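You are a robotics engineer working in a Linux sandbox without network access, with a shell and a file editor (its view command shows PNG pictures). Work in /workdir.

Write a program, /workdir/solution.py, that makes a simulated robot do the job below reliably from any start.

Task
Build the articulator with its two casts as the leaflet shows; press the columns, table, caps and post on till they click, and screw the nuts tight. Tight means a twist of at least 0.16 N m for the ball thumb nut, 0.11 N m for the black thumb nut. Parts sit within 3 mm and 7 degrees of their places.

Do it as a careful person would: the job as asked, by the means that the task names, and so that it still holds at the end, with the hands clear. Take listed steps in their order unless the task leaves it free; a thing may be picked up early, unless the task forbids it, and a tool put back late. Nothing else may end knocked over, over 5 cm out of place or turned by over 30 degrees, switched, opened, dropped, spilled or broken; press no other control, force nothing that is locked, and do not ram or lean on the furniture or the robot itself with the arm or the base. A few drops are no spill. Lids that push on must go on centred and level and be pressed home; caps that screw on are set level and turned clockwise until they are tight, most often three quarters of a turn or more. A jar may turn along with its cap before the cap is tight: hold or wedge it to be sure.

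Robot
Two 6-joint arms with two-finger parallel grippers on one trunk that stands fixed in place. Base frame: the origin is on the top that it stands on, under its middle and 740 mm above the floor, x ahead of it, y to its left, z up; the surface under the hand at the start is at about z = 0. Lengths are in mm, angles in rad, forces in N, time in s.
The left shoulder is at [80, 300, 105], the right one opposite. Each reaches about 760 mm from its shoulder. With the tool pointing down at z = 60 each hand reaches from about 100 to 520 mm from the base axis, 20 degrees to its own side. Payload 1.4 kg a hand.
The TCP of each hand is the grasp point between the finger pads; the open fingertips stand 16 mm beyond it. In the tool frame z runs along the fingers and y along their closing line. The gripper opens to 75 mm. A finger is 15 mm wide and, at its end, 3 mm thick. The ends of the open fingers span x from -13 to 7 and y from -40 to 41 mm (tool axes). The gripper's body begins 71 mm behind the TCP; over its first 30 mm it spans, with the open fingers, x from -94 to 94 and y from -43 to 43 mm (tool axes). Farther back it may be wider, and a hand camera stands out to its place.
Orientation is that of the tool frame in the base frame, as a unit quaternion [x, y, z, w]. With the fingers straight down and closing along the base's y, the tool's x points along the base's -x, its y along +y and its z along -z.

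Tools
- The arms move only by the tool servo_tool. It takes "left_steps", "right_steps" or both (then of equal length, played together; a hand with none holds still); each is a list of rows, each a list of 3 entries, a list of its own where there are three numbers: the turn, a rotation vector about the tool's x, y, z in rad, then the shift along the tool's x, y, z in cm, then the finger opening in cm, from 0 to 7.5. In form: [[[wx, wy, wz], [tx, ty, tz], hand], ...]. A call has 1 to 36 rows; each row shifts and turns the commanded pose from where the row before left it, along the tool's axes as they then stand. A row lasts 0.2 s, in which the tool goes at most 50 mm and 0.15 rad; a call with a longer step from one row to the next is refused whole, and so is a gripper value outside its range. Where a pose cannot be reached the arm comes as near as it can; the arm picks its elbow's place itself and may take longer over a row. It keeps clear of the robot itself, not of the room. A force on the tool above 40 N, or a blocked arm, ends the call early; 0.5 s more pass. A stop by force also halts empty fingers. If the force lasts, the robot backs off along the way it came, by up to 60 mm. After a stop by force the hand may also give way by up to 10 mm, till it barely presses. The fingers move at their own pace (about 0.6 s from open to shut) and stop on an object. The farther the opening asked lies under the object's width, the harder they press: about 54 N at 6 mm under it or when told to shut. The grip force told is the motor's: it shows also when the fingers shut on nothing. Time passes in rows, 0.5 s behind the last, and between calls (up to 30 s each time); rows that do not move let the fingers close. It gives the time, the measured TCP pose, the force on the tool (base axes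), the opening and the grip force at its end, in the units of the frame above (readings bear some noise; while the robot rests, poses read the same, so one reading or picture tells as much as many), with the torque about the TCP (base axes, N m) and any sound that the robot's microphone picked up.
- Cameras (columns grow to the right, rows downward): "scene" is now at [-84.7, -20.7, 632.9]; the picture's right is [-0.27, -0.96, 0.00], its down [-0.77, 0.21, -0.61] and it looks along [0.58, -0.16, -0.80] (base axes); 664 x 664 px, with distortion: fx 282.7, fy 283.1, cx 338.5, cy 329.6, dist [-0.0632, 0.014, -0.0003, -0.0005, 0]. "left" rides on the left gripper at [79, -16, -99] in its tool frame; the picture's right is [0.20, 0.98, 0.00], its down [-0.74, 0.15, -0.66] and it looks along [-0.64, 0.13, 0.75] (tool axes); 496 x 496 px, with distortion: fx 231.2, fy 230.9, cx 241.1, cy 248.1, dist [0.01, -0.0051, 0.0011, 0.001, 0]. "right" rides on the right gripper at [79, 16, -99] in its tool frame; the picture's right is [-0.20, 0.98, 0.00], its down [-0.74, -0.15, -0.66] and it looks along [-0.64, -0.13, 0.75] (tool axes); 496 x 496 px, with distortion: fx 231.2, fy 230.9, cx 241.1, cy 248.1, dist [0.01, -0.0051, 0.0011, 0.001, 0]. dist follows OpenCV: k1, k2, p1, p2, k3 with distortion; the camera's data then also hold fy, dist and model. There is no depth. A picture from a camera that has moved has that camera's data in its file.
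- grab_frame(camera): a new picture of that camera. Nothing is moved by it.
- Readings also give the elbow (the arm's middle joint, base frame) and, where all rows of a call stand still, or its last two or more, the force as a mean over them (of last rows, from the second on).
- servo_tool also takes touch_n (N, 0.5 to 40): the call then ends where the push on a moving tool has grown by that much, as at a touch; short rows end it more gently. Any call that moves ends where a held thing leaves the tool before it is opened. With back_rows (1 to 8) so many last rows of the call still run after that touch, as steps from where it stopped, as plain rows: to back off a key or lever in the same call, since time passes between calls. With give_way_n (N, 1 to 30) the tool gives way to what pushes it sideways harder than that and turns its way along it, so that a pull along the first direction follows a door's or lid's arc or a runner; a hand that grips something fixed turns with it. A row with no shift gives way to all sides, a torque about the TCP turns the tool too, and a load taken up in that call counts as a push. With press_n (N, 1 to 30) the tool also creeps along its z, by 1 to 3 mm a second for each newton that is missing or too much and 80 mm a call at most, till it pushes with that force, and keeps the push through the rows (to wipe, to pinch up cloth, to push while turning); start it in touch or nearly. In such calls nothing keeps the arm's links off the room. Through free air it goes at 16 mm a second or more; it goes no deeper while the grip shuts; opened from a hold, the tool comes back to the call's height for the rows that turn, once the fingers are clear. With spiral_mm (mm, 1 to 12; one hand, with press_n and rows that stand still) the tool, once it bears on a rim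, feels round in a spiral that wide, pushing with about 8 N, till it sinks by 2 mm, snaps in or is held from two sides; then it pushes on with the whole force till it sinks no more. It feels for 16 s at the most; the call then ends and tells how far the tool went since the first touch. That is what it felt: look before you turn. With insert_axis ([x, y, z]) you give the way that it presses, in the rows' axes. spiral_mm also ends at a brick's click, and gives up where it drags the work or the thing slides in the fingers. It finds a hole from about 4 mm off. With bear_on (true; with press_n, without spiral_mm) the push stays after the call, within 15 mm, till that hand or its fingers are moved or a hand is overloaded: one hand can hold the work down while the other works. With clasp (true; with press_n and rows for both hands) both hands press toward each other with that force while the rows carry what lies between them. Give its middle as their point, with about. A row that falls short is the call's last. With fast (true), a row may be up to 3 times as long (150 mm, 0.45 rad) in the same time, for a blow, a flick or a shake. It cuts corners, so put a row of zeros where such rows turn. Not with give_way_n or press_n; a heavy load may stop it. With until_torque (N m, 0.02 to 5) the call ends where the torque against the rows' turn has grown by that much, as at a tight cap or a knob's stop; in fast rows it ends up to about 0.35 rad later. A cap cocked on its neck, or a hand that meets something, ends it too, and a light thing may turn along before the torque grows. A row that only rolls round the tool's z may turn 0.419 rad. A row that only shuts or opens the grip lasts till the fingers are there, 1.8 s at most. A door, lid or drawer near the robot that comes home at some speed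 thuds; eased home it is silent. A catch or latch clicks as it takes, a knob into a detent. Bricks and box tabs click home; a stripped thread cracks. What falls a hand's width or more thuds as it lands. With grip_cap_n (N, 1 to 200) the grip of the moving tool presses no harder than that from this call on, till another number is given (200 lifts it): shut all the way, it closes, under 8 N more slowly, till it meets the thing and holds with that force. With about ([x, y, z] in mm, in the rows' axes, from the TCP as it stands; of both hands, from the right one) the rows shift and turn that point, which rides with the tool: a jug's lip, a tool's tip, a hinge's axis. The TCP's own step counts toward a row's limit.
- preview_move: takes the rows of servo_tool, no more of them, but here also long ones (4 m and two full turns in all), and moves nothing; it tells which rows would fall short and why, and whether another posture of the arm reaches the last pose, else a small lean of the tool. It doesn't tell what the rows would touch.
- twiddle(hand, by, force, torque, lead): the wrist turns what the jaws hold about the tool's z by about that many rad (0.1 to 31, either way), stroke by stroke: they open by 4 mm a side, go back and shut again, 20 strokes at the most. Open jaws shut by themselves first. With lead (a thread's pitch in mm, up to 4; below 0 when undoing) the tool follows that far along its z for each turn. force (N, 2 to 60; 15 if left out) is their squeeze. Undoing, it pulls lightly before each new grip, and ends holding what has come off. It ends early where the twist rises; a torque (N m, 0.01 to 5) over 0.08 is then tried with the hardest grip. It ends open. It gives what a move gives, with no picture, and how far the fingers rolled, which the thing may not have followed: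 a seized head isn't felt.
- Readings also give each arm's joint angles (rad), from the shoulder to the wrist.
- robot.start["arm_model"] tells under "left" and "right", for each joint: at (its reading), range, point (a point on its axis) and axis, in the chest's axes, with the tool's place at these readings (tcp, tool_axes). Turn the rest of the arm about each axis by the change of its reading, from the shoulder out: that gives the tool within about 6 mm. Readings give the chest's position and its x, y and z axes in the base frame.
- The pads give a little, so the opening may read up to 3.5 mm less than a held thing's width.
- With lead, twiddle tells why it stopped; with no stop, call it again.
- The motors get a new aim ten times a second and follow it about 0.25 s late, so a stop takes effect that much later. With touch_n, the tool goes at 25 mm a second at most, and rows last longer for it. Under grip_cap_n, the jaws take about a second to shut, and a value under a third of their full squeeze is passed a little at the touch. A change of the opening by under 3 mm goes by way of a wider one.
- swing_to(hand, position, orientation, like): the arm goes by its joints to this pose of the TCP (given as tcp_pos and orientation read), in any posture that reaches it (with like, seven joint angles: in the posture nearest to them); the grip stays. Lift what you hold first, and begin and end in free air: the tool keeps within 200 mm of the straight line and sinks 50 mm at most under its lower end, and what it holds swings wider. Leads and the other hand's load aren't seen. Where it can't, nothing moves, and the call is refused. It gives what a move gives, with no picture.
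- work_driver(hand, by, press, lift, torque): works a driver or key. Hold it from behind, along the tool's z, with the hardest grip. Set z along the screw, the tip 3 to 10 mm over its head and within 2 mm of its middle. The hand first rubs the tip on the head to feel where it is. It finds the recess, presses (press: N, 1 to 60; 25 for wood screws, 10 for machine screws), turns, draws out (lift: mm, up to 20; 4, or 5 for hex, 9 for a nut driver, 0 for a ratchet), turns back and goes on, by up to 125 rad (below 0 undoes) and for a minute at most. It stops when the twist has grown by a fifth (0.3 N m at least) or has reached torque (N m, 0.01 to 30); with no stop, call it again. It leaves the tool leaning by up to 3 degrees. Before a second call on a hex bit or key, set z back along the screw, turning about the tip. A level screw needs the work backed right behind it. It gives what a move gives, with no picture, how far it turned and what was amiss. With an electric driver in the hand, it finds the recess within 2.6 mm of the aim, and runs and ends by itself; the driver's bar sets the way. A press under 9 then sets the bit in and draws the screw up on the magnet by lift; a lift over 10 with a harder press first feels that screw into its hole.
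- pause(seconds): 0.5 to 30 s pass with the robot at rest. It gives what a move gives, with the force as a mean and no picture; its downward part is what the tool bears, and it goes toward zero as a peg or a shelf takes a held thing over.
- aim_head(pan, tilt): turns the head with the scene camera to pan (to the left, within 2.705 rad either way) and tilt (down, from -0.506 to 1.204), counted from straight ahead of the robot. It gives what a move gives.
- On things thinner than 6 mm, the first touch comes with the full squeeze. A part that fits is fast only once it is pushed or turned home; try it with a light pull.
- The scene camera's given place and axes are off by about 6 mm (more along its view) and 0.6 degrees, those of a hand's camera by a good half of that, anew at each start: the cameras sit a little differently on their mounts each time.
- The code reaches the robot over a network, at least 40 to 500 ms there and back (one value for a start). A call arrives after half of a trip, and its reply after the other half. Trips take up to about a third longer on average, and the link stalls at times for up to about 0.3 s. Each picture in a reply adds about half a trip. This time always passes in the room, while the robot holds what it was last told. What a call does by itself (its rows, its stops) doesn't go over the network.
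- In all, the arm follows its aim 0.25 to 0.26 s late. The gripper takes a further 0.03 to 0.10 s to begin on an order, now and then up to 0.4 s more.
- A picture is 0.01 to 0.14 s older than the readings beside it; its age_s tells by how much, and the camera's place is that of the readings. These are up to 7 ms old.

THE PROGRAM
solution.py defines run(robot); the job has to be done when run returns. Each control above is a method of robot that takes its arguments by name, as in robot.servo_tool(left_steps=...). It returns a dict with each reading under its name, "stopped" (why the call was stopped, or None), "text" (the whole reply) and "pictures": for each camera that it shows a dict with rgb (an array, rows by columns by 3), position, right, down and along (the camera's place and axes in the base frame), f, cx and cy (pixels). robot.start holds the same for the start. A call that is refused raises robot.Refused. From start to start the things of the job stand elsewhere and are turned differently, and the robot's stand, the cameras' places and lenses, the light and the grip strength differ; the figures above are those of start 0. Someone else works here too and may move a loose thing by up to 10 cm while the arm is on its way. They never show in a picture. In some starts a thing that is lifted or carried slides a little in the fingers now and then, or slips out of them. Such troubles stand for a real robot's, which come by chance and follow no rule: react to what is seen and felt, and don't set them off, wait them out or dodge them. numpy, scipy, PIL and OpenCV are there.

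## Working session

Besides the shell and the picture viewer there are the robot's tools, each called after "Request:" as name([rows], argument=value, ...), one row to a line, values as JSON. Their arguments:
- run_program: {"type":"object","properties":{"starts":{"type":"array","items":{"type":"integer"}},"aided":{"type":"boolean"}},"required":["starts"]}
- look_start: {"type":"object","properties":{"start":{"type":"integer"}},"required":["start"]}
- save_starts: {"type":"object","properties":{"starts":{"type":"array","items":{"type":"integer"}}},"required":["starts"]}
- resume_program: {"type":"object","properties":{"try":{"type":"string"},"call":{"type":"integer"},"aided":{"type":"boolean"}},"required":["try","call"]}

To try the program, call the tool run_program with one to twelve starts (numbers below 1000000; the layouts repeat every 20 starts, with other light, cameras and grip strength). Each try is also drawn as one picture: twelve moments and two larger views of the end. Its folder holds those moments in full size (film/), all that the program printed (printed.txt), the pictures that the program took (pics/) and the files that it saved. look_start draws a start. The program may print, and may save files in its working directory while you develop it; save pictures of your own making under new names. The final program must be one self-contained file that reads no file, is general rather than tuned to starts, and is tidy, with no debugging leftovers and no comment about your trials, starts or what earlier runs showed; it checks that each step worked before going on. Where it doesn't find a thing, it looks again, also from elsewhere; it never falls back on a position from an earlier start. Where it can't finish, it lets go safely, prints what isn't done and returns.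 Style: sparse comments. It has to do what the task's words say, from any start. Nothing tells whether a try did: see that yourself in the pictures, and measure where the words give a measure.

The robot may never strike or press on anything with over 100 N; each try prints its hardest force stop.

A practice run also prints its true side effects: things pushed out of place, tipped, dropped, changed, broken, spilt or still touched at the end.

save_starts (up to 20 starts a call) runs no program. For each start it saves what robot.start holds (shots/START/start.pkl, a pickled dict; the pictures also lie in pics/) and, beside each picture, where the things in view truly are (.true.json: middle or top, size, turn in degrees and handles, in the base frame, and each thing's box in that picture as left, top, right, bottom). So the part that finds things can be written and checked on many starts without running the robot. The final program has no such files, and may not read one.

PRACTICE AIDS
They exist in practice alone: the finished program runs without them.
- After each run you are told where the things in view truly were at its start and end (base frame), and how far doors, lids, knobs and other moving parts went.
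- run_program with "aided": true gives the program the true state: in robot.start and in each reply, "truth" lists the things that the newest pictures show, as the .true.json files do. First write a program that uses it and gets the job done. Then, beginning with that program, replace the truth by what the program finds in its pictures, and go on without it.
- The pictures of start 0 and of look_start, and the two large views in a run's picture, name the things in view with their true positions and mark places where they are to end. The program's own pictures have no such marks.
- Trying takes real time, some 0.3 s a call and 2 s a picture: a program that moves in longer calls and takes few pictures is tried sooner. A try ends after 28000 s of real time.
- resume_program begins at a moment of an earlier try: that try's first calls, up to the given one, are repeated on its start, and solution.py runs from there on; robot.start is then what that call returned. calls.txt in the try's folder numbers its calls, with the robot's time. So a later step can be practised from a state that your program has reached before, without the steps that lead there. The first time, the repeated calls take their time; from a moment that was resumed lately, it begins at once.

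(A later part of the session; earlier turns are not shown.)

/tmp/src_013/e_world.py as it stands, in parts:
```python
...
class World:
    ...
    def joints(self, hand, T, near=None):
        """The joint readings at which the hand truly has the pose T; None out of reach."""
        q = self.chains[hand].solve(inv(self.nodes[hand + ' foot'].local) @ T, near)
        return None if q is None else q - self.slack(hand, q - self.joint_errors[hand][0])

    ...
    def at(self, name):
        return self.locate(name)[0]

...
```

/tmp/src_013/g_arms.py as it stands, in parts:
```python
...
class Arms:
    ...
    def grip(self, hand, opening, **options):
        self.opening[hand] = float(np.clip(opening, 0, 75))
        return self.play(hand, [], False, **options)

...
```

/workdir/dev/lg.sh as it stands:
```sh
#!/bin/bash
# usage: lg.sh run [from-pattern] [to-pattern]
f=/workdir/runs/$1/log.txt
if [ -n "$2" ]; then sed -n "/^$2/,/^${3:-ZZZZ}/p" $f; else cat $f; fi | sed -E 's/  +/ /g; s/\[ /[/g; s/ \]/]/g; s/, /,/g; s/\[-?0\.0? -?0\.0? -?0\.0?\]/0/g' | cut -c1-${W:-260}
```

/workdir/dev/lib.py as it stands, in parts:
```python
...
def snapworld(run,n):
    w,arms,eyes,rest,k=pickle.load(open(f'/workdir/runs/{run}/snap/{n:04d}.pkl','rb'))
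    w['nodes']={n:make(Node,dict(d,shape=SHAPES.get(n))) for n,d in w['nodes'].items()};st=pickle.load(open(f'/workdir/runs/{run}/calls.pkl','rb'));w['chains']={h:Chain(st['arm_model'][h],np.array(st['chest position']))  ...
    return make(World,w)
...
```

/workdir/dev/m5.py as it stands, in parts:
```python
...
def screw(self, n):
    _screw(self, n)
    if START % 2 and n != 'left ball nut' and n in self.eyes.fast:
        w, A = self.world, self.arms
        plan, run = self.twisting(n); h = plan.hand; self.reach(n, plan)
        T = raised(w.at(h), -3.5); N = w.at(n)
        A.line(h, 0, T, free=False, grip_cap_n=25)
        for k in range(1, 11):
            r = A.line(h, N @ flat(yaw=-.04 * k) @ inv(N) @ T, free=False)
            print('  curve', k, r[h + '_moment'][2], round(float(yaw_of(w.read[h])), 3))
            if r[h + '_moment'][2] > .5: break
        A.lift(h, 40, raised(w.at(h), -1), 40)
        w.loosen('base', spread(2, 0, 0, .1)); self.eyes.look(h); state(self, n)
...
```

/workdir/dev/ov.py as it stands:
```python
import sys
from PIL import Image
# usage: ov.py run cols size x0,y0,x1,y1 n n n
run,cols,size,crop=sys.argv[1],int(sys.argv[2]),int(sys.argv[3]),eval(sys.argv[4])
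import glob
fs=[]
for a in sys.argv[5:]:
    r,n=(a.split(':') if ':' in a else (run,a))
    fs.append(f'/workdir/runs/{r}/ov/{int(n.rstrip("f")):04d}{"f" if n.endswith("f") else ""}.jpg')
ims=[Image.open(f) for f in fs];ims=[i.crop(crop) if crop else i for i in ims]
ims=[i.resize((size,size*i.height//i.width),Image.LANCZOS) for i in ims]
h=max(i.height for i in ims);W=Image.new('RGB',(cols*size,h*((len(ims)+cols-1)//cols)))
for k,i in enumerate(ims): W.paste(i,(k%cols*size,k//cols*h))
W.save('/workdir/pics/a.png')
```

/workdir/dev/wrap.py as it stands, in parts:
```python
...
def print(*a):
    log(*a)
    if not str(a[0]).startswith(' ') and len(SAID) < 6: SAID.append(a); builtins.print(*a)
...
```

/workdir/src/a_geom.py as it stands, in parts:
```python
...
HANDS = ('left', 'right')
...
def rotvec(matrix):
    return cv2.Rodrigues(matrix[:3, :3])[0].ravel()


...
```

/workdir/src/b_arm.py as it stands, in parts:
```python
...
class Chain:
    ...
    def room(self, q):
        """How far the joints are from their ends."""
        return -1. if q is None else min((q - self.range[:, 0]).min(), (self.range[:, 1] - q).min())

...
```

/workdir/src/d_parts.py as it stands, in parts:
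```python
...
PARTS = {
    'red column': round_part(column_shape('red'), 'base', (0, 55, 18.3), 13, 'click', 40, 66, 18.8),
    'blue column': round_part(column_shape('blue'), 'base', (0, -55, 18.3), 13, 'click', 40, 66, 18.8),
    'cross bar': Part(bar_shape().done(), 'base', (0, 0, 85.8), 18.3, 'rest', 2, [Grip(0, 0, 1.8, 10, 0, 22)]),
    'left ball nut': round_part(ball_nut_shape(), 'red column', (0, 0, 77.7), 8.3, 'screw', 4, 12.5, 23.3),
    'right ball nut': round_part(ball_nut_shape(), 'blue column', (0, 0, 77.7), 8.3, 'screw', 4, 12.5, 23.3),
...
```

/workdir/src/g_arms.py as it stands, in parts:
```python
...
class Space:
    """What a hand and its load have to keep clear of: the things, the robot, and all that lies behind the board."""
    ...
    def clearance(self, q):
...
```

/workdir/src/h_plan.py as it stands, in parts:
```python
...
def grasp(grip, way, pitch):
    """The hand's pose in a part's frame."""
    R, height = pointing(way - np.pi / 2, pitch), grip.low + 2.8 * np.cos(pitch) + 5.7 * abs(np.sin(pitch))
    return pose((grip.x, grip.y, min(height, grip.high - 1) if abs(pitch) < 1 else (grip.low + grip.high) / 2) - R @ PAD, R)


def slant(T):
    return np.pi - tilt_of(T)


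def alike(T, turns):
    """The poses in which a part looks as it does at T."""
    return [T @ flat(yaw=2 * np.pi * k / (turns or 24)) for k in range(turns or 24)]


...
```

View /workdir/pics/a.png

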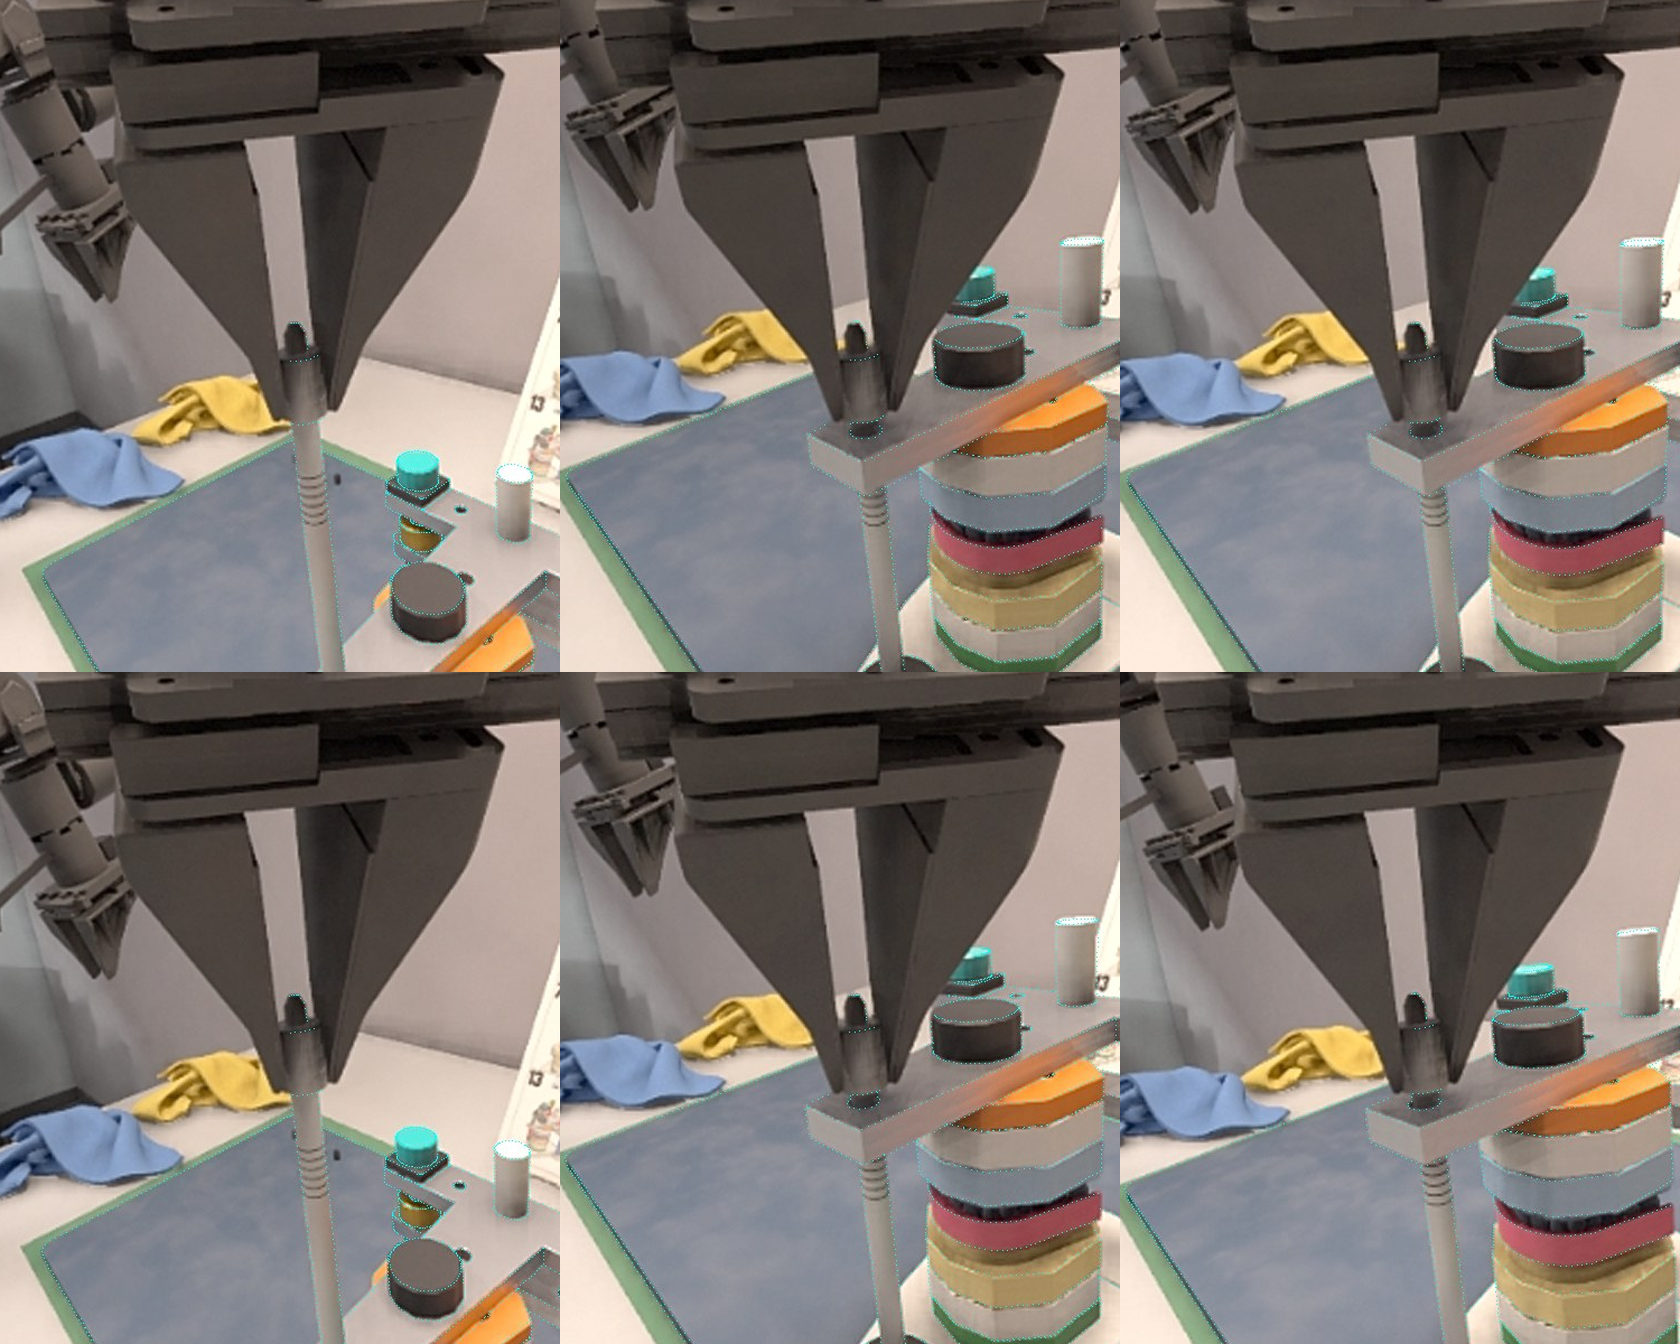

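```bash
cd /workdir; cat > dev/u1.py <<'EOF'
exec(open('/workdir/dev/lib.py').read())
w=snapworld('014_start3',50)
for n in ['board','base','cross bar','wax bite','left teal cap']:
    T=w.at(n);print(n,w.nodes[n].parent,T[:3,3],np.degrees(rotvec(T)),w.nodes[n].local[:3,3],np.degrees(rotvec(w.nodes[n].local)))
name='cross bar';part=PARTS[name];grip=part.grips[0]
for hand in HANDS:
    sp=Space(w,hand,grip.width+14,alone=True)
    for p in (0,8,16,24,32):
        for way in (0,np.pi):
            G=grasp(grip,way,np.radians(p))
            for T in alike(w.at(name),2)[:1]:
                H=T@G;q=w.joints(hand,H)
                print(hand,p,round(way,1),round(slant(H),2),None if q is None else (round(w.chains[hand].room(q),2),round(sp.clearance(q),2)))
EOF
python3 dev/u1.py
```

```text
board None [305.18 -80.92   8.39] [-0.04  0.02  0.07] [305.18 -80.92   8.39] [-0.04  0.02  0.07]
base board [310.73 -81.82   8.15] [-0.15  0.06  0.08] [ 5.55 -0.91 -0.24] [-0.11  0.03  0.01]
cross bar board [ 459.19 -329.47    8.5 ] [  0.03   0.06 179.55] [ 153.71 -248.73    0.  ] [ -0.01  -0.   179.48]
wax bite board [326.56  63.58   8.07] [-0.04  0.03  0.2 ] [ 21.56 144.48  -0.21] [0.   0.01 0.13]
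left teal cap board [240.24 163.6    8.03] [-0.04  0.02  0.1 ] [-64.64 244.61  -0.21] [ 0.   -0.    0.03]
left 0 0 0.0 None
left 0 3.1 0.0 None
left 8 0 0.14 None
left 8 3.1 0.14 None
left 16 0 0.28 None
left 16 3.1 0.28 None
left 24 0 0.42 None
left 24 3.1 0.42 None
left 32 0 0.56 None
left 32 3.1 0.56 None
right 0 0 0.0 (np.float64(0.45), np.float64(-10.3))
right 0 3.1 0.0 (np.float64(0.43), np.float64(-5.7))
right 8 0 0.14 (np.float64(0.43), np.float64(-7.77))
right 8 3.1 0.14 (np.float64(0.44), np.float64(-3.36))
right 16 0 0.28 (np.float64(0.39), np.float64(-4.85))
right 16 3.1 0.28 (np.float64(0.44), np.float64(-4.85))
right 24 0 0.42 (np.float64(0.33), np.float64(-3.72))
right 24 3.1 0.42 (np.float64(0.42), np.float64(-3.73))
right 32 0 0.56 (np.float64(0.25), np.float64(-4.41))
right 32 3.1 0.56 (np.float64(0.4), np.float64(-3.54))
```

```bash
cd /workdir; W=420 dev/lg.sh 014_start3 | grep -n -E "LOOK|FIND" | head -n 22; W=420 dev/lg.sh 014_start4 | grep -n -E "LOOK|FIND" | head -n 26
```

```text
5:5 LOOK scene 0.1s all 0.00 {}
6: FIND 8.4s {'base': ([310,-86],[0.86,603.05,0.9,0.95]),'rack': ([416,-211],[0.97,169.74,0.79,1.0]),'red column': ([420,154],[0.98,85.53,0.63,0.98]),'blue column': ([420,220],[0.97,88.81,0.81,0.98]),'left ball nut': ([361,221],[0.82,78.02,0.76,0.84]),'right ball nut': ([361,155],[0.79,75.97,0.77,0.84]),'green plate': ([226,-201],[0.97,160.42,0.89,1.0]),'lower cast': ([231,-299],[0.9,160.41,0.93,0.74]),'wax bite': ([32
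8:7 LOOK right 1.3s all 0.93 {}
9: FIND 7.8s {'cross bar': ([460,-338],[0.7,222.45,0.94,0.77]),'upper cast': ([233,-395],[0.99,410.17,0.97,0.8]),'upper frame': ([432,-361],[0.89,674.72,0.91,0.95]),'black nut': ([406,-51],[0.96,125.33,0.9,1.0]),'post': ([435,-361],[0.75,50.22,0.99,0.71]),'left lock pin': ([417,-171],[0.96,68.22,0.74,0.58])} still ['incisal table','incisal pin','right lock pin']
11:9 LOOK right 0.9s all 0.87 {'board': [0.54,512.62,1.0,0.37],'post': [0.61,63.09,0.97,0.7]}
12: FIND 0.4s {'incisal table': ([302,155],[0.89,114.55,0.88,1.0])} still ['incisal pin','right lock pin']
15:12 LOOK left 1.0s all 0.88 {}
16: FIND 0.1s {'right lock pin': ([417,-211],[0.94,48.33,0.73,0.58])} still ['incisal pin']
18:14 LOOK left 0.4s all 0.92 {}
19: FIND 0.1s {} still ['incisal pin']
22:17 LOOK right 0.6s all 0.90 {'post': [0.33,69.26,0.93,0.73]}
23: FIND 0.1s {'incisal pin': ([417,-251],[0.96,180.38,0.54,0.72])} still []
29:20 LOOK left 0.4s all 0.90 {'red column': [0.98,266.89,0.8,0.98]}
31:22 LOOK left 0.2s all 0.90 {}
36:27 LOOK left 0.5s all 0.93 {'cross bar': [0.58,66.87,0.78,0.31],'post': [0.14,46.1,0.99,0.71],'red column': [0.98,235.31,0.57,0.66]}
38:29 LOOK left 0.5s all 0.94 {'cross bar': [0.48,53.58,0.98,0.26],'post': [0.09,46.73,0.99,0.71],'incisal pin': [1.0,28.64,0.12,0.11],'red column': [0.95,236.62,0.61,0.66]}
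41:31 LOOK left 0.5s all 0.93 {'cross bar': [0.26,49.62,0.95,0.24],'post': [0.12,47.61,1.0,0.71],'red column': [0.92,235.35,0.57,0.65]}
44:33 LOOK left 0.5s all 0.94 {'cross bar': [0.58,64.85,0.82,0.32],'post': [0.11,43.86,0.99,0.71],'red column': [0.96,277.99,0.73,0.97]}
50:35 LOOK left 0.4s all 0.90 {'blue column': [0.97,320.08,0.93,0.98]}
52:37 LOOK left 0.3s all 0.89 {}
57:42 LOOK left 0.5s all 0.94 {'post': [0.18,18.1,0.98,0.28],'blue column': [0.97,257.51,0.9,0.66]}
59:44 LOOK left 0.6s all 0.96 {'blue column': [0.99,257.66,0.9,0.66]}
5:5 LOOK scene 0.1s all 0.00 {}
6: FIND 8.4s {'base': ([311,-86],[0.83,550.68,0.9,0.95]),'rack': ([416,-210],[0.96,164.22,0.82,1.0]),'red column': ([421,155],[0.98,84.52,0.64,0.98]),'blue column': ([420,220],[0.97,87.06,0.8,0.98]),'left ball nut': ([360,220],[0.8,72.89,0.75,0.85]),'right ball nut': ([361,155],[0.79,70.98,0.73,0.84]),'green plate': ([226,-201],[0.94,145.26,0.91,1.0]),'lower cast': ([231,-298],[0.93,147.29,0.92,0.75]),'wax bite': ([327
8:7 LOOK right 1.3s all 0.94 {}
9: FIND 7.5s {'incisal table': ([407,-48],[0.99,123.88,0.85,1.0]),'upper cast': ([231,-394],[0.98,397.75,0.99,0.81]),'upper frame': ([430,-360],[0.88,668.76,0.92,0.95]),'left lock pin': ([416,-170],[0.95,65.75,0.56,0.58])} still ['cross bar','black nut','post','incisal pin','right lock pin']
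11:9 LOOK right 0.8s all 0.94 {}
12: FIND 1.4s {'cross bar': ([230,55],[0.99,429.31,0.95,1.0]),'black nut': ([299,154],[0.79,109.12,0.86,1.0])} still ['post','incisal pin','right lock pin']
15: FIND 0.6s {'incisal table': ([300,156],[0.8,221.55,0.89,1.0]),'black nut': ([405,-50],[0.98,90.67,0.83,1.0]),'right lock pin': ([415,-210],[0.94,49.37,0.62,0.58])} still ['post','incisal pin']
16:12 LOOK left 2.0s all 0.90 {}
17: FIND 0.1s {} still ['post','incisal pin']
19:14 LOOK left 0.4s all 0.96 {}
20: FIND 0.2s {} still ['post','incisal pin']
23: FIND 1.3s {'incisal pin': ([415,-251],[0.96,172.72,0.66,0.72])} still ['base','post']
24:17 LOOK right 1.8s all 0.94 {'base': [0.87,1272.32,0.25,0.75]}
25: FIND 1.1s {} still ['base','post']
27: FIND 1.0s {} still ['base','orange plate','post']
28:19 LOOK right 1.5s all 0.95 {'orange plate': [0.99,527.97,0.21,1.0]}
29: FIND 0.9s {} still ['base','orange plate','post']
31:21 LOOK right 0.4s all 0.95 {'incisal pin': [0.96,88.31,0.18,0.23]}
32: FIND 1.8s {'base': ([310,-85],[0.93,1249.73,0.8,0.79]),'orange plate': ([320,-240],[0.95,447.45,0.83,0.86])} still ['post']
35:24 LOOK left 0.5s all 0.90 {}
36: FIND 0.2s {'post': ([300,221],[1.0,184.84,0.97,1.0])} still []
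41:26 LOOK left 0.5s all 0.91 {'red column': [0.91,230.53,0.71,0.98]}
43:28 LOOK left 0.5s all 0.90 {}
48:33 LOOK left 0.7s all 0.91 {'red column': [0.89,215.72,0.83,0.64]}
50:35 LOOK left 0.5s all 0.92 {'red column': [0.87,218.78,0.84,0.65]}
53:37 LOOK left 0.6s all 0.92 {'red column': [0.84,216.51,0.81,0.64]}
```

```bash
cd /workdir; python3 dev/ov.py 014_start4:x 3 600 0 014_start4:7f 014_start4:9f 014_start4:17 014_start4:19 014_start3:7f 014_start3:9f
```

```text
(no output)
```

View /workdir/pics/a.png

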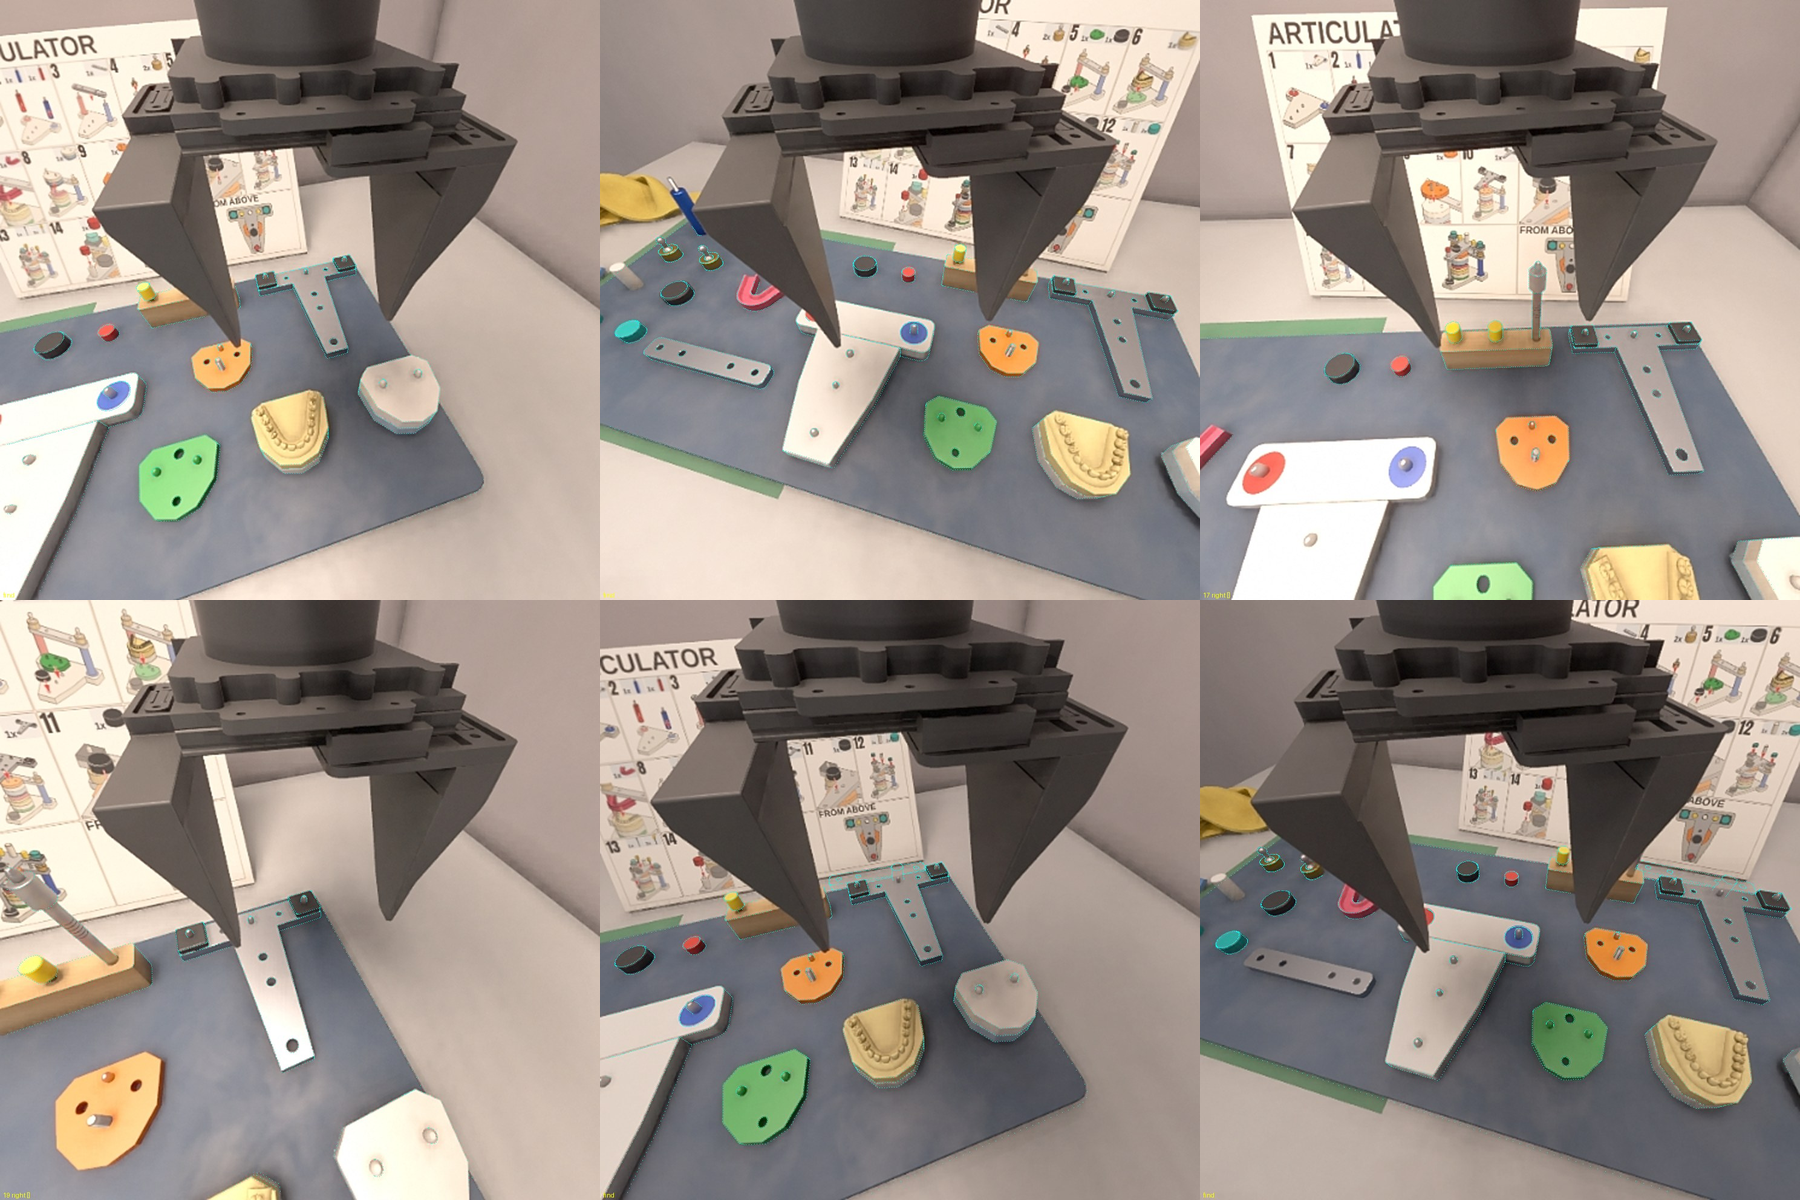

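```bash
cd /workdir; grep -E "grip_cap_n=25|stroke|range" runs/014_start4/log.txt | sed -E 's/  +/ /g; s/\[ /[/g; s/, /,/g' | sed -E 's/ base .*//; s/ [lr]=([0-9]+)rows \[[^]]*\] \[[^ ]+ +[^ ]+ +([^]]*)\] g0/ n\1 turn\2/; s/grip_cap_n=25//; s/-> \[[^,]*,[^,]*,([^]]*)\]/z\1/' | cut -c1-150 | paste - - | cut -c1-210 | head -n 60
```

```text
 FIND 8.4s {'base': ([311,-86],[0.83,550.68,0.9,0.95]),'rack': ([416,-210],[0.96,164.22,0.82,1.0]),'red column': ([421,155],[0.98,84.52,0.64,0.98]),'b	 FIND 1.0s {} still ['base','orange plate','post']
19 LOOK right 1.5s all 0.95 {'orange plate': [0.99,527.97,0.21,1.0]}	 FIND 0.9s {} still ['base','orange plate','post']
 FIND 1.8s {'base': ([310,-85],[0.93,1249.73,0.8,0.79]),'orange plate': ([320,-240],[0.95,447.45,0.83,0.86])} still ['post']	 range right 16
103 t200 n17 turn3.93  fast=True until_torque=0.35 z130.5 F [5.4,2.8,7.9] M [-0.1,0.07,0.1] gap 22.9 22.6	 stroke 15 [0.11 -0.28 6.03]
106 t210 n17 turn3.93  fast=True until_torque=0.35 z129.8 F [4.8,2.7,8.3] M [-0.09,0.06,0.08] gap 22.8 22.6	 stroke 15 [0.09 -0.28 5.4 ]
109 t220 n17 turn3.93  fast=True until_torque=0.35 z130.8 F [2.6,1.4,5.4] M [-0.07,0.01,0.11] gap 23.0 22.2	 stroke 15 [0.08 -0.28 4.82]
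112 t229 n17 turn3.92  fast=True until_torque=0.35 z129.5 F [-0.6,-1.8,3.2] M [-0.04,0.01,0.08] gap 23.0 21.9	 stroke 15 [0.08 -0.26 4.22]
115 t239 n17 turn3.93  fast=True until_torque=0.35 z128.7 F [5.2,3.7,7.2] M [-0.18,0.1,0.12] gap 22.8 22.5	 stroke 15 [0.07 -0.26 3.62]
118 t249 n17 turn3.93  fast=True until_torque=0.35 z129.2 F [2.1,1.0,7.6] M [-0.04,-0.06,0.1] gap 22.9 24.1	 stroke 15 [0.07 -0.25 3.03]
121 t259 n17 turn3.93  fast=True until_torque=0.35 z127.2 F [4.2,2.5,7.2] M [-0.07,-0.07,0.05] gap 22.9 21.9	 stroke 15 [0.06 -0.26 2.4 ]
124 t269 n17 turn3.92  fast=True until_torque=0.35 z127.2 F [4.6,3.9,7.8] M [-0.21,0.1,0.06] gap 22.9 23.0	 stroke 15 [0.04 -0.25 1.83]
127 t281 n32 turn3.93  until_torque=0.25 z127.2 F [3.5,3.9,8.0] M [-0.15,0.08,0.07] gap 23.0 22.9	 stroke 15 [0.04 -0.27 1.27]
130 t296 n32 turn3.93  until_torque=0.25 z124.6 F [3.2,3.2,4.4] M [-0.02,0.05,0.12] gap 22.9 22.8	 stroke 15 [0.03 -0.26 0.7 ]
133 t309 n32 turn3.92  until_torque=0.25 z123.2 F [5.3,4.5,1.6] M [-0.09,-0.02,0.19] gap 22.8 22.8	 stroke 15 [0.04 -0.26 0.55]
136 t326 n32 turn3.93  until_torque=0.25 z123.2 F [-4.4,-2.5,-0.7] M [0.14,-0.01,-0.06] gap 23.0 25.2 stopped in row 31 (right hand): the torque grew 	 stroke 14 [0.03 -0.26 0.48]
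139 t343 n32 turn3.93  until_torque=0.25 z123.1 F [4.6,4.3,2.4] M [-0.07,0.01,0.16] gap 23.3 22.0	 stroke 15 [0.01 -0.24 0.33]
142 t356 n32 turn3.92  until_torque=0.25 z123.7 F [3.9,3.6,3.1] M [0.08,-0.05,0.21] gap 23.2 22.6	 stroke 15 [0.01 -0.23 0.37]
145 t374 n32 turn3.93  until_torque=0.25 z123.6 F [4.8,4.8,2.0] M [-0.09,0.05,0.19] gap 23.6 23.0	 stroke 15 [0. -0.23 0.35]
148 t386 n32 turn3.92  until_torque=0.25 z123.3 F [2.3,1.1,1.5] M [0.11,-0.05,0.22] gap 23.2 22.7	 stroke 15 [-0.01 -0.22 0.29]
151 t404 n32 turn3.93  until_torque=0.25 z122.8 F [-5.1,-4.2,-1.3] M [0.16,0.01,-0.05] gap 22.8 25.8 stopped in row 31 (right hand): the torque grew b	 stroke 14 [-0.01 -0.22 0.4 ]
154 t417 n32 turn3.93  until_torque=0.25 z123.5 F [3.9,4.5,2.9] M [0.01,-0.06,0.18] gap 23.4 22.9	 stroke 15 [-0.02 -0.21 0.35]
157 t430 n32 turn3.93  until_torque=0.25 z123.7 F [5.6,4.6,3.4] M [0.0,-0.04,0.2] gap 23.7 23.0	 stroke 15 [-0.01 -0.2 0.38]
160 t448 n32 turn3.93  until_torque=0.25 z123.0 F [-2.8,-1.8,-0.7] M [0.15,-0.09,0.26] gap 23.2 26.7	 stroke 15 [-0.03 -0.18 0.29]
163 t460 n32 turn3.92  until_torque=0.25 z123.6 F [4.2,4.6,3.7] M [-0.13,0.02,0.24] gap 23.4 24.8	 stroke 15 [-0.03 -0.16 0.32]
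166 t478 n32 turn3.93  until_torque=0.25 z122.7 F [-4.1,-3.9,0.8] M [0.1,-0.02,-0.04] gap 22.9 23.3 stopped in row 32 (right hand): the torque grew by	 stroke 14 [-0.03 -0.16 0.39]
169 t495 n32 turn3.93  until_torque=0.25 z123.0 F [0.8,1.6,-0.6] M [0.06,0.02,0.28] gap 23.1 24.4	 stroke 15 [-0.04 -0.15 0.39]
172 t507 n32 turn3.92  until_torque=0.25 z123.6 F [4.1,3.0,1.0] M [0.03,-0.05,0.28] gap 23.5 22.1	 stroke 15 [-0.03 -0.14 0.39]
175 t520 n32 turn3.93  until_torque=0.25 z123.2 F [4.8,3.6,3.5] M [0.04,0.04,0.22] gap 23.3 22.8	 stroke 15 [-0.03 -0.14 0.38]
178 t536 n32 turn3.93  until_torque=0.25 z123.3 F [3.8,3.8,1.8] M [0.01,-0.1,0.27] gap 23.1 24.8	 stroke 15 [-0.04 -0.12 0.29]
181 t553 n32 turn3.93  until_torque=0.25 z123.4 F [4.6,4.5,2.0] M [0.05,-0.04,0.3] gap 23.1 26.0	 stroke 15 [-0.04 -0.12 0.29]
184 t567 n32 turn3.93  until_torque=0.25 z123.3 F [-1.7,-1.3,-0.4] M [0.04,-0.07,0.3] gap 23.3 26.6	 stroke 15 [-0.04 -0.11 0.35]
187 t581 n32 turn3.93  until_torque=0.25 z123.3 F [4.2,4.3,2.8] M [-0.01,0.06,0.29] gap 23.3 22.4	 stroke 15 [-0.04 -0.1 0.37]
190 t592 n32 turn3.93  until_torque=0.25 z126.2 F [4.0,5.9,3.5] M [-0.03,0.02,-0.09] gap 23.2 24.5 stopped in row 15 (right hand): the torque grew by 	 stroke 6 [-0.04 -0.11 0.6 ]
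193 t606 n32 turn3.94  until_torque=0.25 z122.2 F [-4.7,-4.2,-0.5] M [-0.01,0.0,-0.16] gap 22.8 23.3 stopped in row 25 (right hand): the torque grew b	 stroke 10 [-0.05 -0.1 0.65]
 range right 16	 FIND 0.1s {} still ['orange plate']
 FIND 0.1s {} still ['orange plate','left lock pin']	219 LOOK right 1.0s all 0.91 {'orange plate': [0.97,366.48,0.23,1.0],'left lock pin': [0.95,105.34,0.21,0.51],'right ball nut': [0.91,210.02,0.92,0.84
223 t662 n17 turn3.93  fast=True until_torque=0.35 z128.5 F [4.6,0.3,5.0] M [-0.11,0.01,0.09] gap 22.7 23.0	 stroke 15 [0.09 -0.15 5.95]
226 t671 n17 turn3.93  fast=True until_torque=0.35 z130.1 F [4.3,1.0,8.4] M [-0.13,0.16,0.09] gap 22.8 22.1	 stroke 15 [0.09 -0.13 5.41]
229 t680 n17 turn3.92  fast=True until_torque=0.35 z128.6 F [4.3,0.8,7.2] M [-0.08,0.11,0.11] gap 22.9 22.3	 stroke 15 [0.1 -0.13 4.85]
232 t690 n17 turn3.93  fast=True until_torque=0.35 z128.3 F [3.1,0.3,7.0] M [-0.13,0.12,0.1] gap 22.9 22.4	 stroke 15 [0.12 -0.12 4.29]
235 t700 n17 turn3.93  fast=True until_torque=0.35 z127.3 F [3.2,1.4,6.9] M [-0.11,0.03,0.09] gap 22.5 22.2	 stroke 15 [0.13 -0.11 3.68]
238 t709 n17 turn3.93  fast=True until_torque=0.35 z126.7 F [-1.7,-0.7,4.0] M [-0.04,0.01,0.11] gap 22.7 22.0	 stroke 15 [0.15 -0.11 3.22]
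241 t719 n17 turn3.92  fast=True until_torque=0.35 z125.6 F [0.4,0.7,2.3] M [-0.03,-0.17,0.12] gap 23.0 22.4	 stroke 15 [0.15 -0.1 2.59]
244 t728 n17 turn3.92  fast=True until_torque=0.35 z126.3 F [3.6,1.0,4.2] M [-0.02,-0.04,0.05] gap 23.0 22.4	 stroke 15 [0.16 -0.08 1.99]
247 t742 n32 turn3.94  until_torque=0.25 z125.6 F [4.6,1.2,4.1] M [-0.13,0.06,0.06] gap 23.0 22.4	 stroke 15 [0.16 -0.08 1.39]
250 t755 n32 turn3.92  until_torque=0.25 z123.0 F [4.0,1.7,5.2] M [-0.05,-0.03,0.24] gap 23.3 24.0	 stroke 15 [0.16 -0.07 0.92]
253 t770 n32 turn3.94  until_torque=0.25 z121.8 F [-4.4,-1.0,0.5] M [0.0,-0.01,-0.11] gap 23.0 25.1 stopped in row 27 (right hand): the torque grew by	 stroke 12 [0.15 -0.07 0.8 ]
256 t784 n32 turn3.93  until_torque=0.25 z122.0 F [4.3,3.5,2.9] M [-0.05,0.06,0.31] gap 23.1 22.2	 stroke 15 [0.15 -0.05 0.61]
259 t802 n32 turn3.93  until_torque=0.25 z121.5 F [3.1,2.3,0.9] M [0.06,-0.04,0.33] gap 23.0 25.5	 stroke 15 [0.15 -0.04 0.6 ]
262 t814 n32 turn3.92  until_torque=0.25 z121.5 F [3.1,2.4,1.6] M [0.02,-0.13,0.3] gap 23.2 22.4	 stroke 15 [0.14 -0.04 0.57]
265 t826 n32 turn3.93  until_torque=0.25 z123.9 F [0.8,2.0,1.6] M [-0.05,-0.07,-0.08] gap 23.3 23.2 stopped in row 16 (right hand): the torque grew by	 stroke 6 [0.14 -0.03 0.74]
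268 t834 n32 turn3.93  until_torque=0.25 z124.4 F [3.3,3.5,4.5] M [0.0,-0.01,-0.09] gap 23.0 25.2 stopped in row 11 (right hand): the torque grew by t	 stroke 3 [0.14 -0.03 0.9 ]
 FIND 0.6s {'orange plate': ([320,-240],[0.8,139.97,0.87,1.0]),'left lock pin': ([415,-169],[0.97,33.36,0.63,0.57])} still []	ADD orange plate
435 LOOK right 0.4s all 0.91 {'orange plate': [0.92,498.95,0.71,1.0]}	442 LOOK right 0.6s all 0.95 {'green plate': [0.99,145.32,0.29,0.3],'orange plate': [0.92,514.37,0.83,0.89]}
444 LOOK right 0.5s all 0.94 {'right ball nut': [0.53,16.88,0.73,0.09],'incisal pin': [0.95,26.66,0.1,0.11],'orange plate': [0.91,511.98,0.86,0.89]}	446 LOOK right 0.7s all 0.93 {'incisal pin': [1.0,17.62,0.12,
448 LOOK right 0.6s all 0.95 {'green plate': [0.99,145.84,0.19,0.3],'orange plate': [0.92,409.35,0.83,0.83]}	 range right 16
494 t1190 n17 turn3.93  fast=True until_torque=0.35 z161.8 F [-1.3,-3.9,5.6] M [-0.2,0.06,0.08] gap 28.6 23.2	496 LOOK right 0.5s all 0.84 {'green plate': [0.93,97.98,0.11,0.24],'incisal table': [0.72,26.64,0.0
 stroke 15 [-0.3 -0.22 5.72]	497 t1199 n17 turn3.93  fast=True until_torque=0.35 z162.2 F [3.1,-0.5,6.2] M [-0.08,0.13,0.05] gap 28.6 23.7
499 LOOK right 0.5s all 0.84 {'green plate': [0.98,96.76,0.09,0.24],'incisal table': [0.71,20.66,0.0,0.13],'upper cast': [0.58,128.84,1.0,0.2],'orange	 stroke 15 [-0.33 -0.31 5.16]
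500 t1209 n17 turn3.92  fast=True until_torque=0.35 z162.4 F [3.1,1.0,7.9] M [-0.17,0.09,0.08] gap 28.7 23.8	502 LOOK right 0.5s all 0.81 {'green plate': [0.88,97.45,0.08,0.24],'incisal table': [0.79,23.26,0.0,
```

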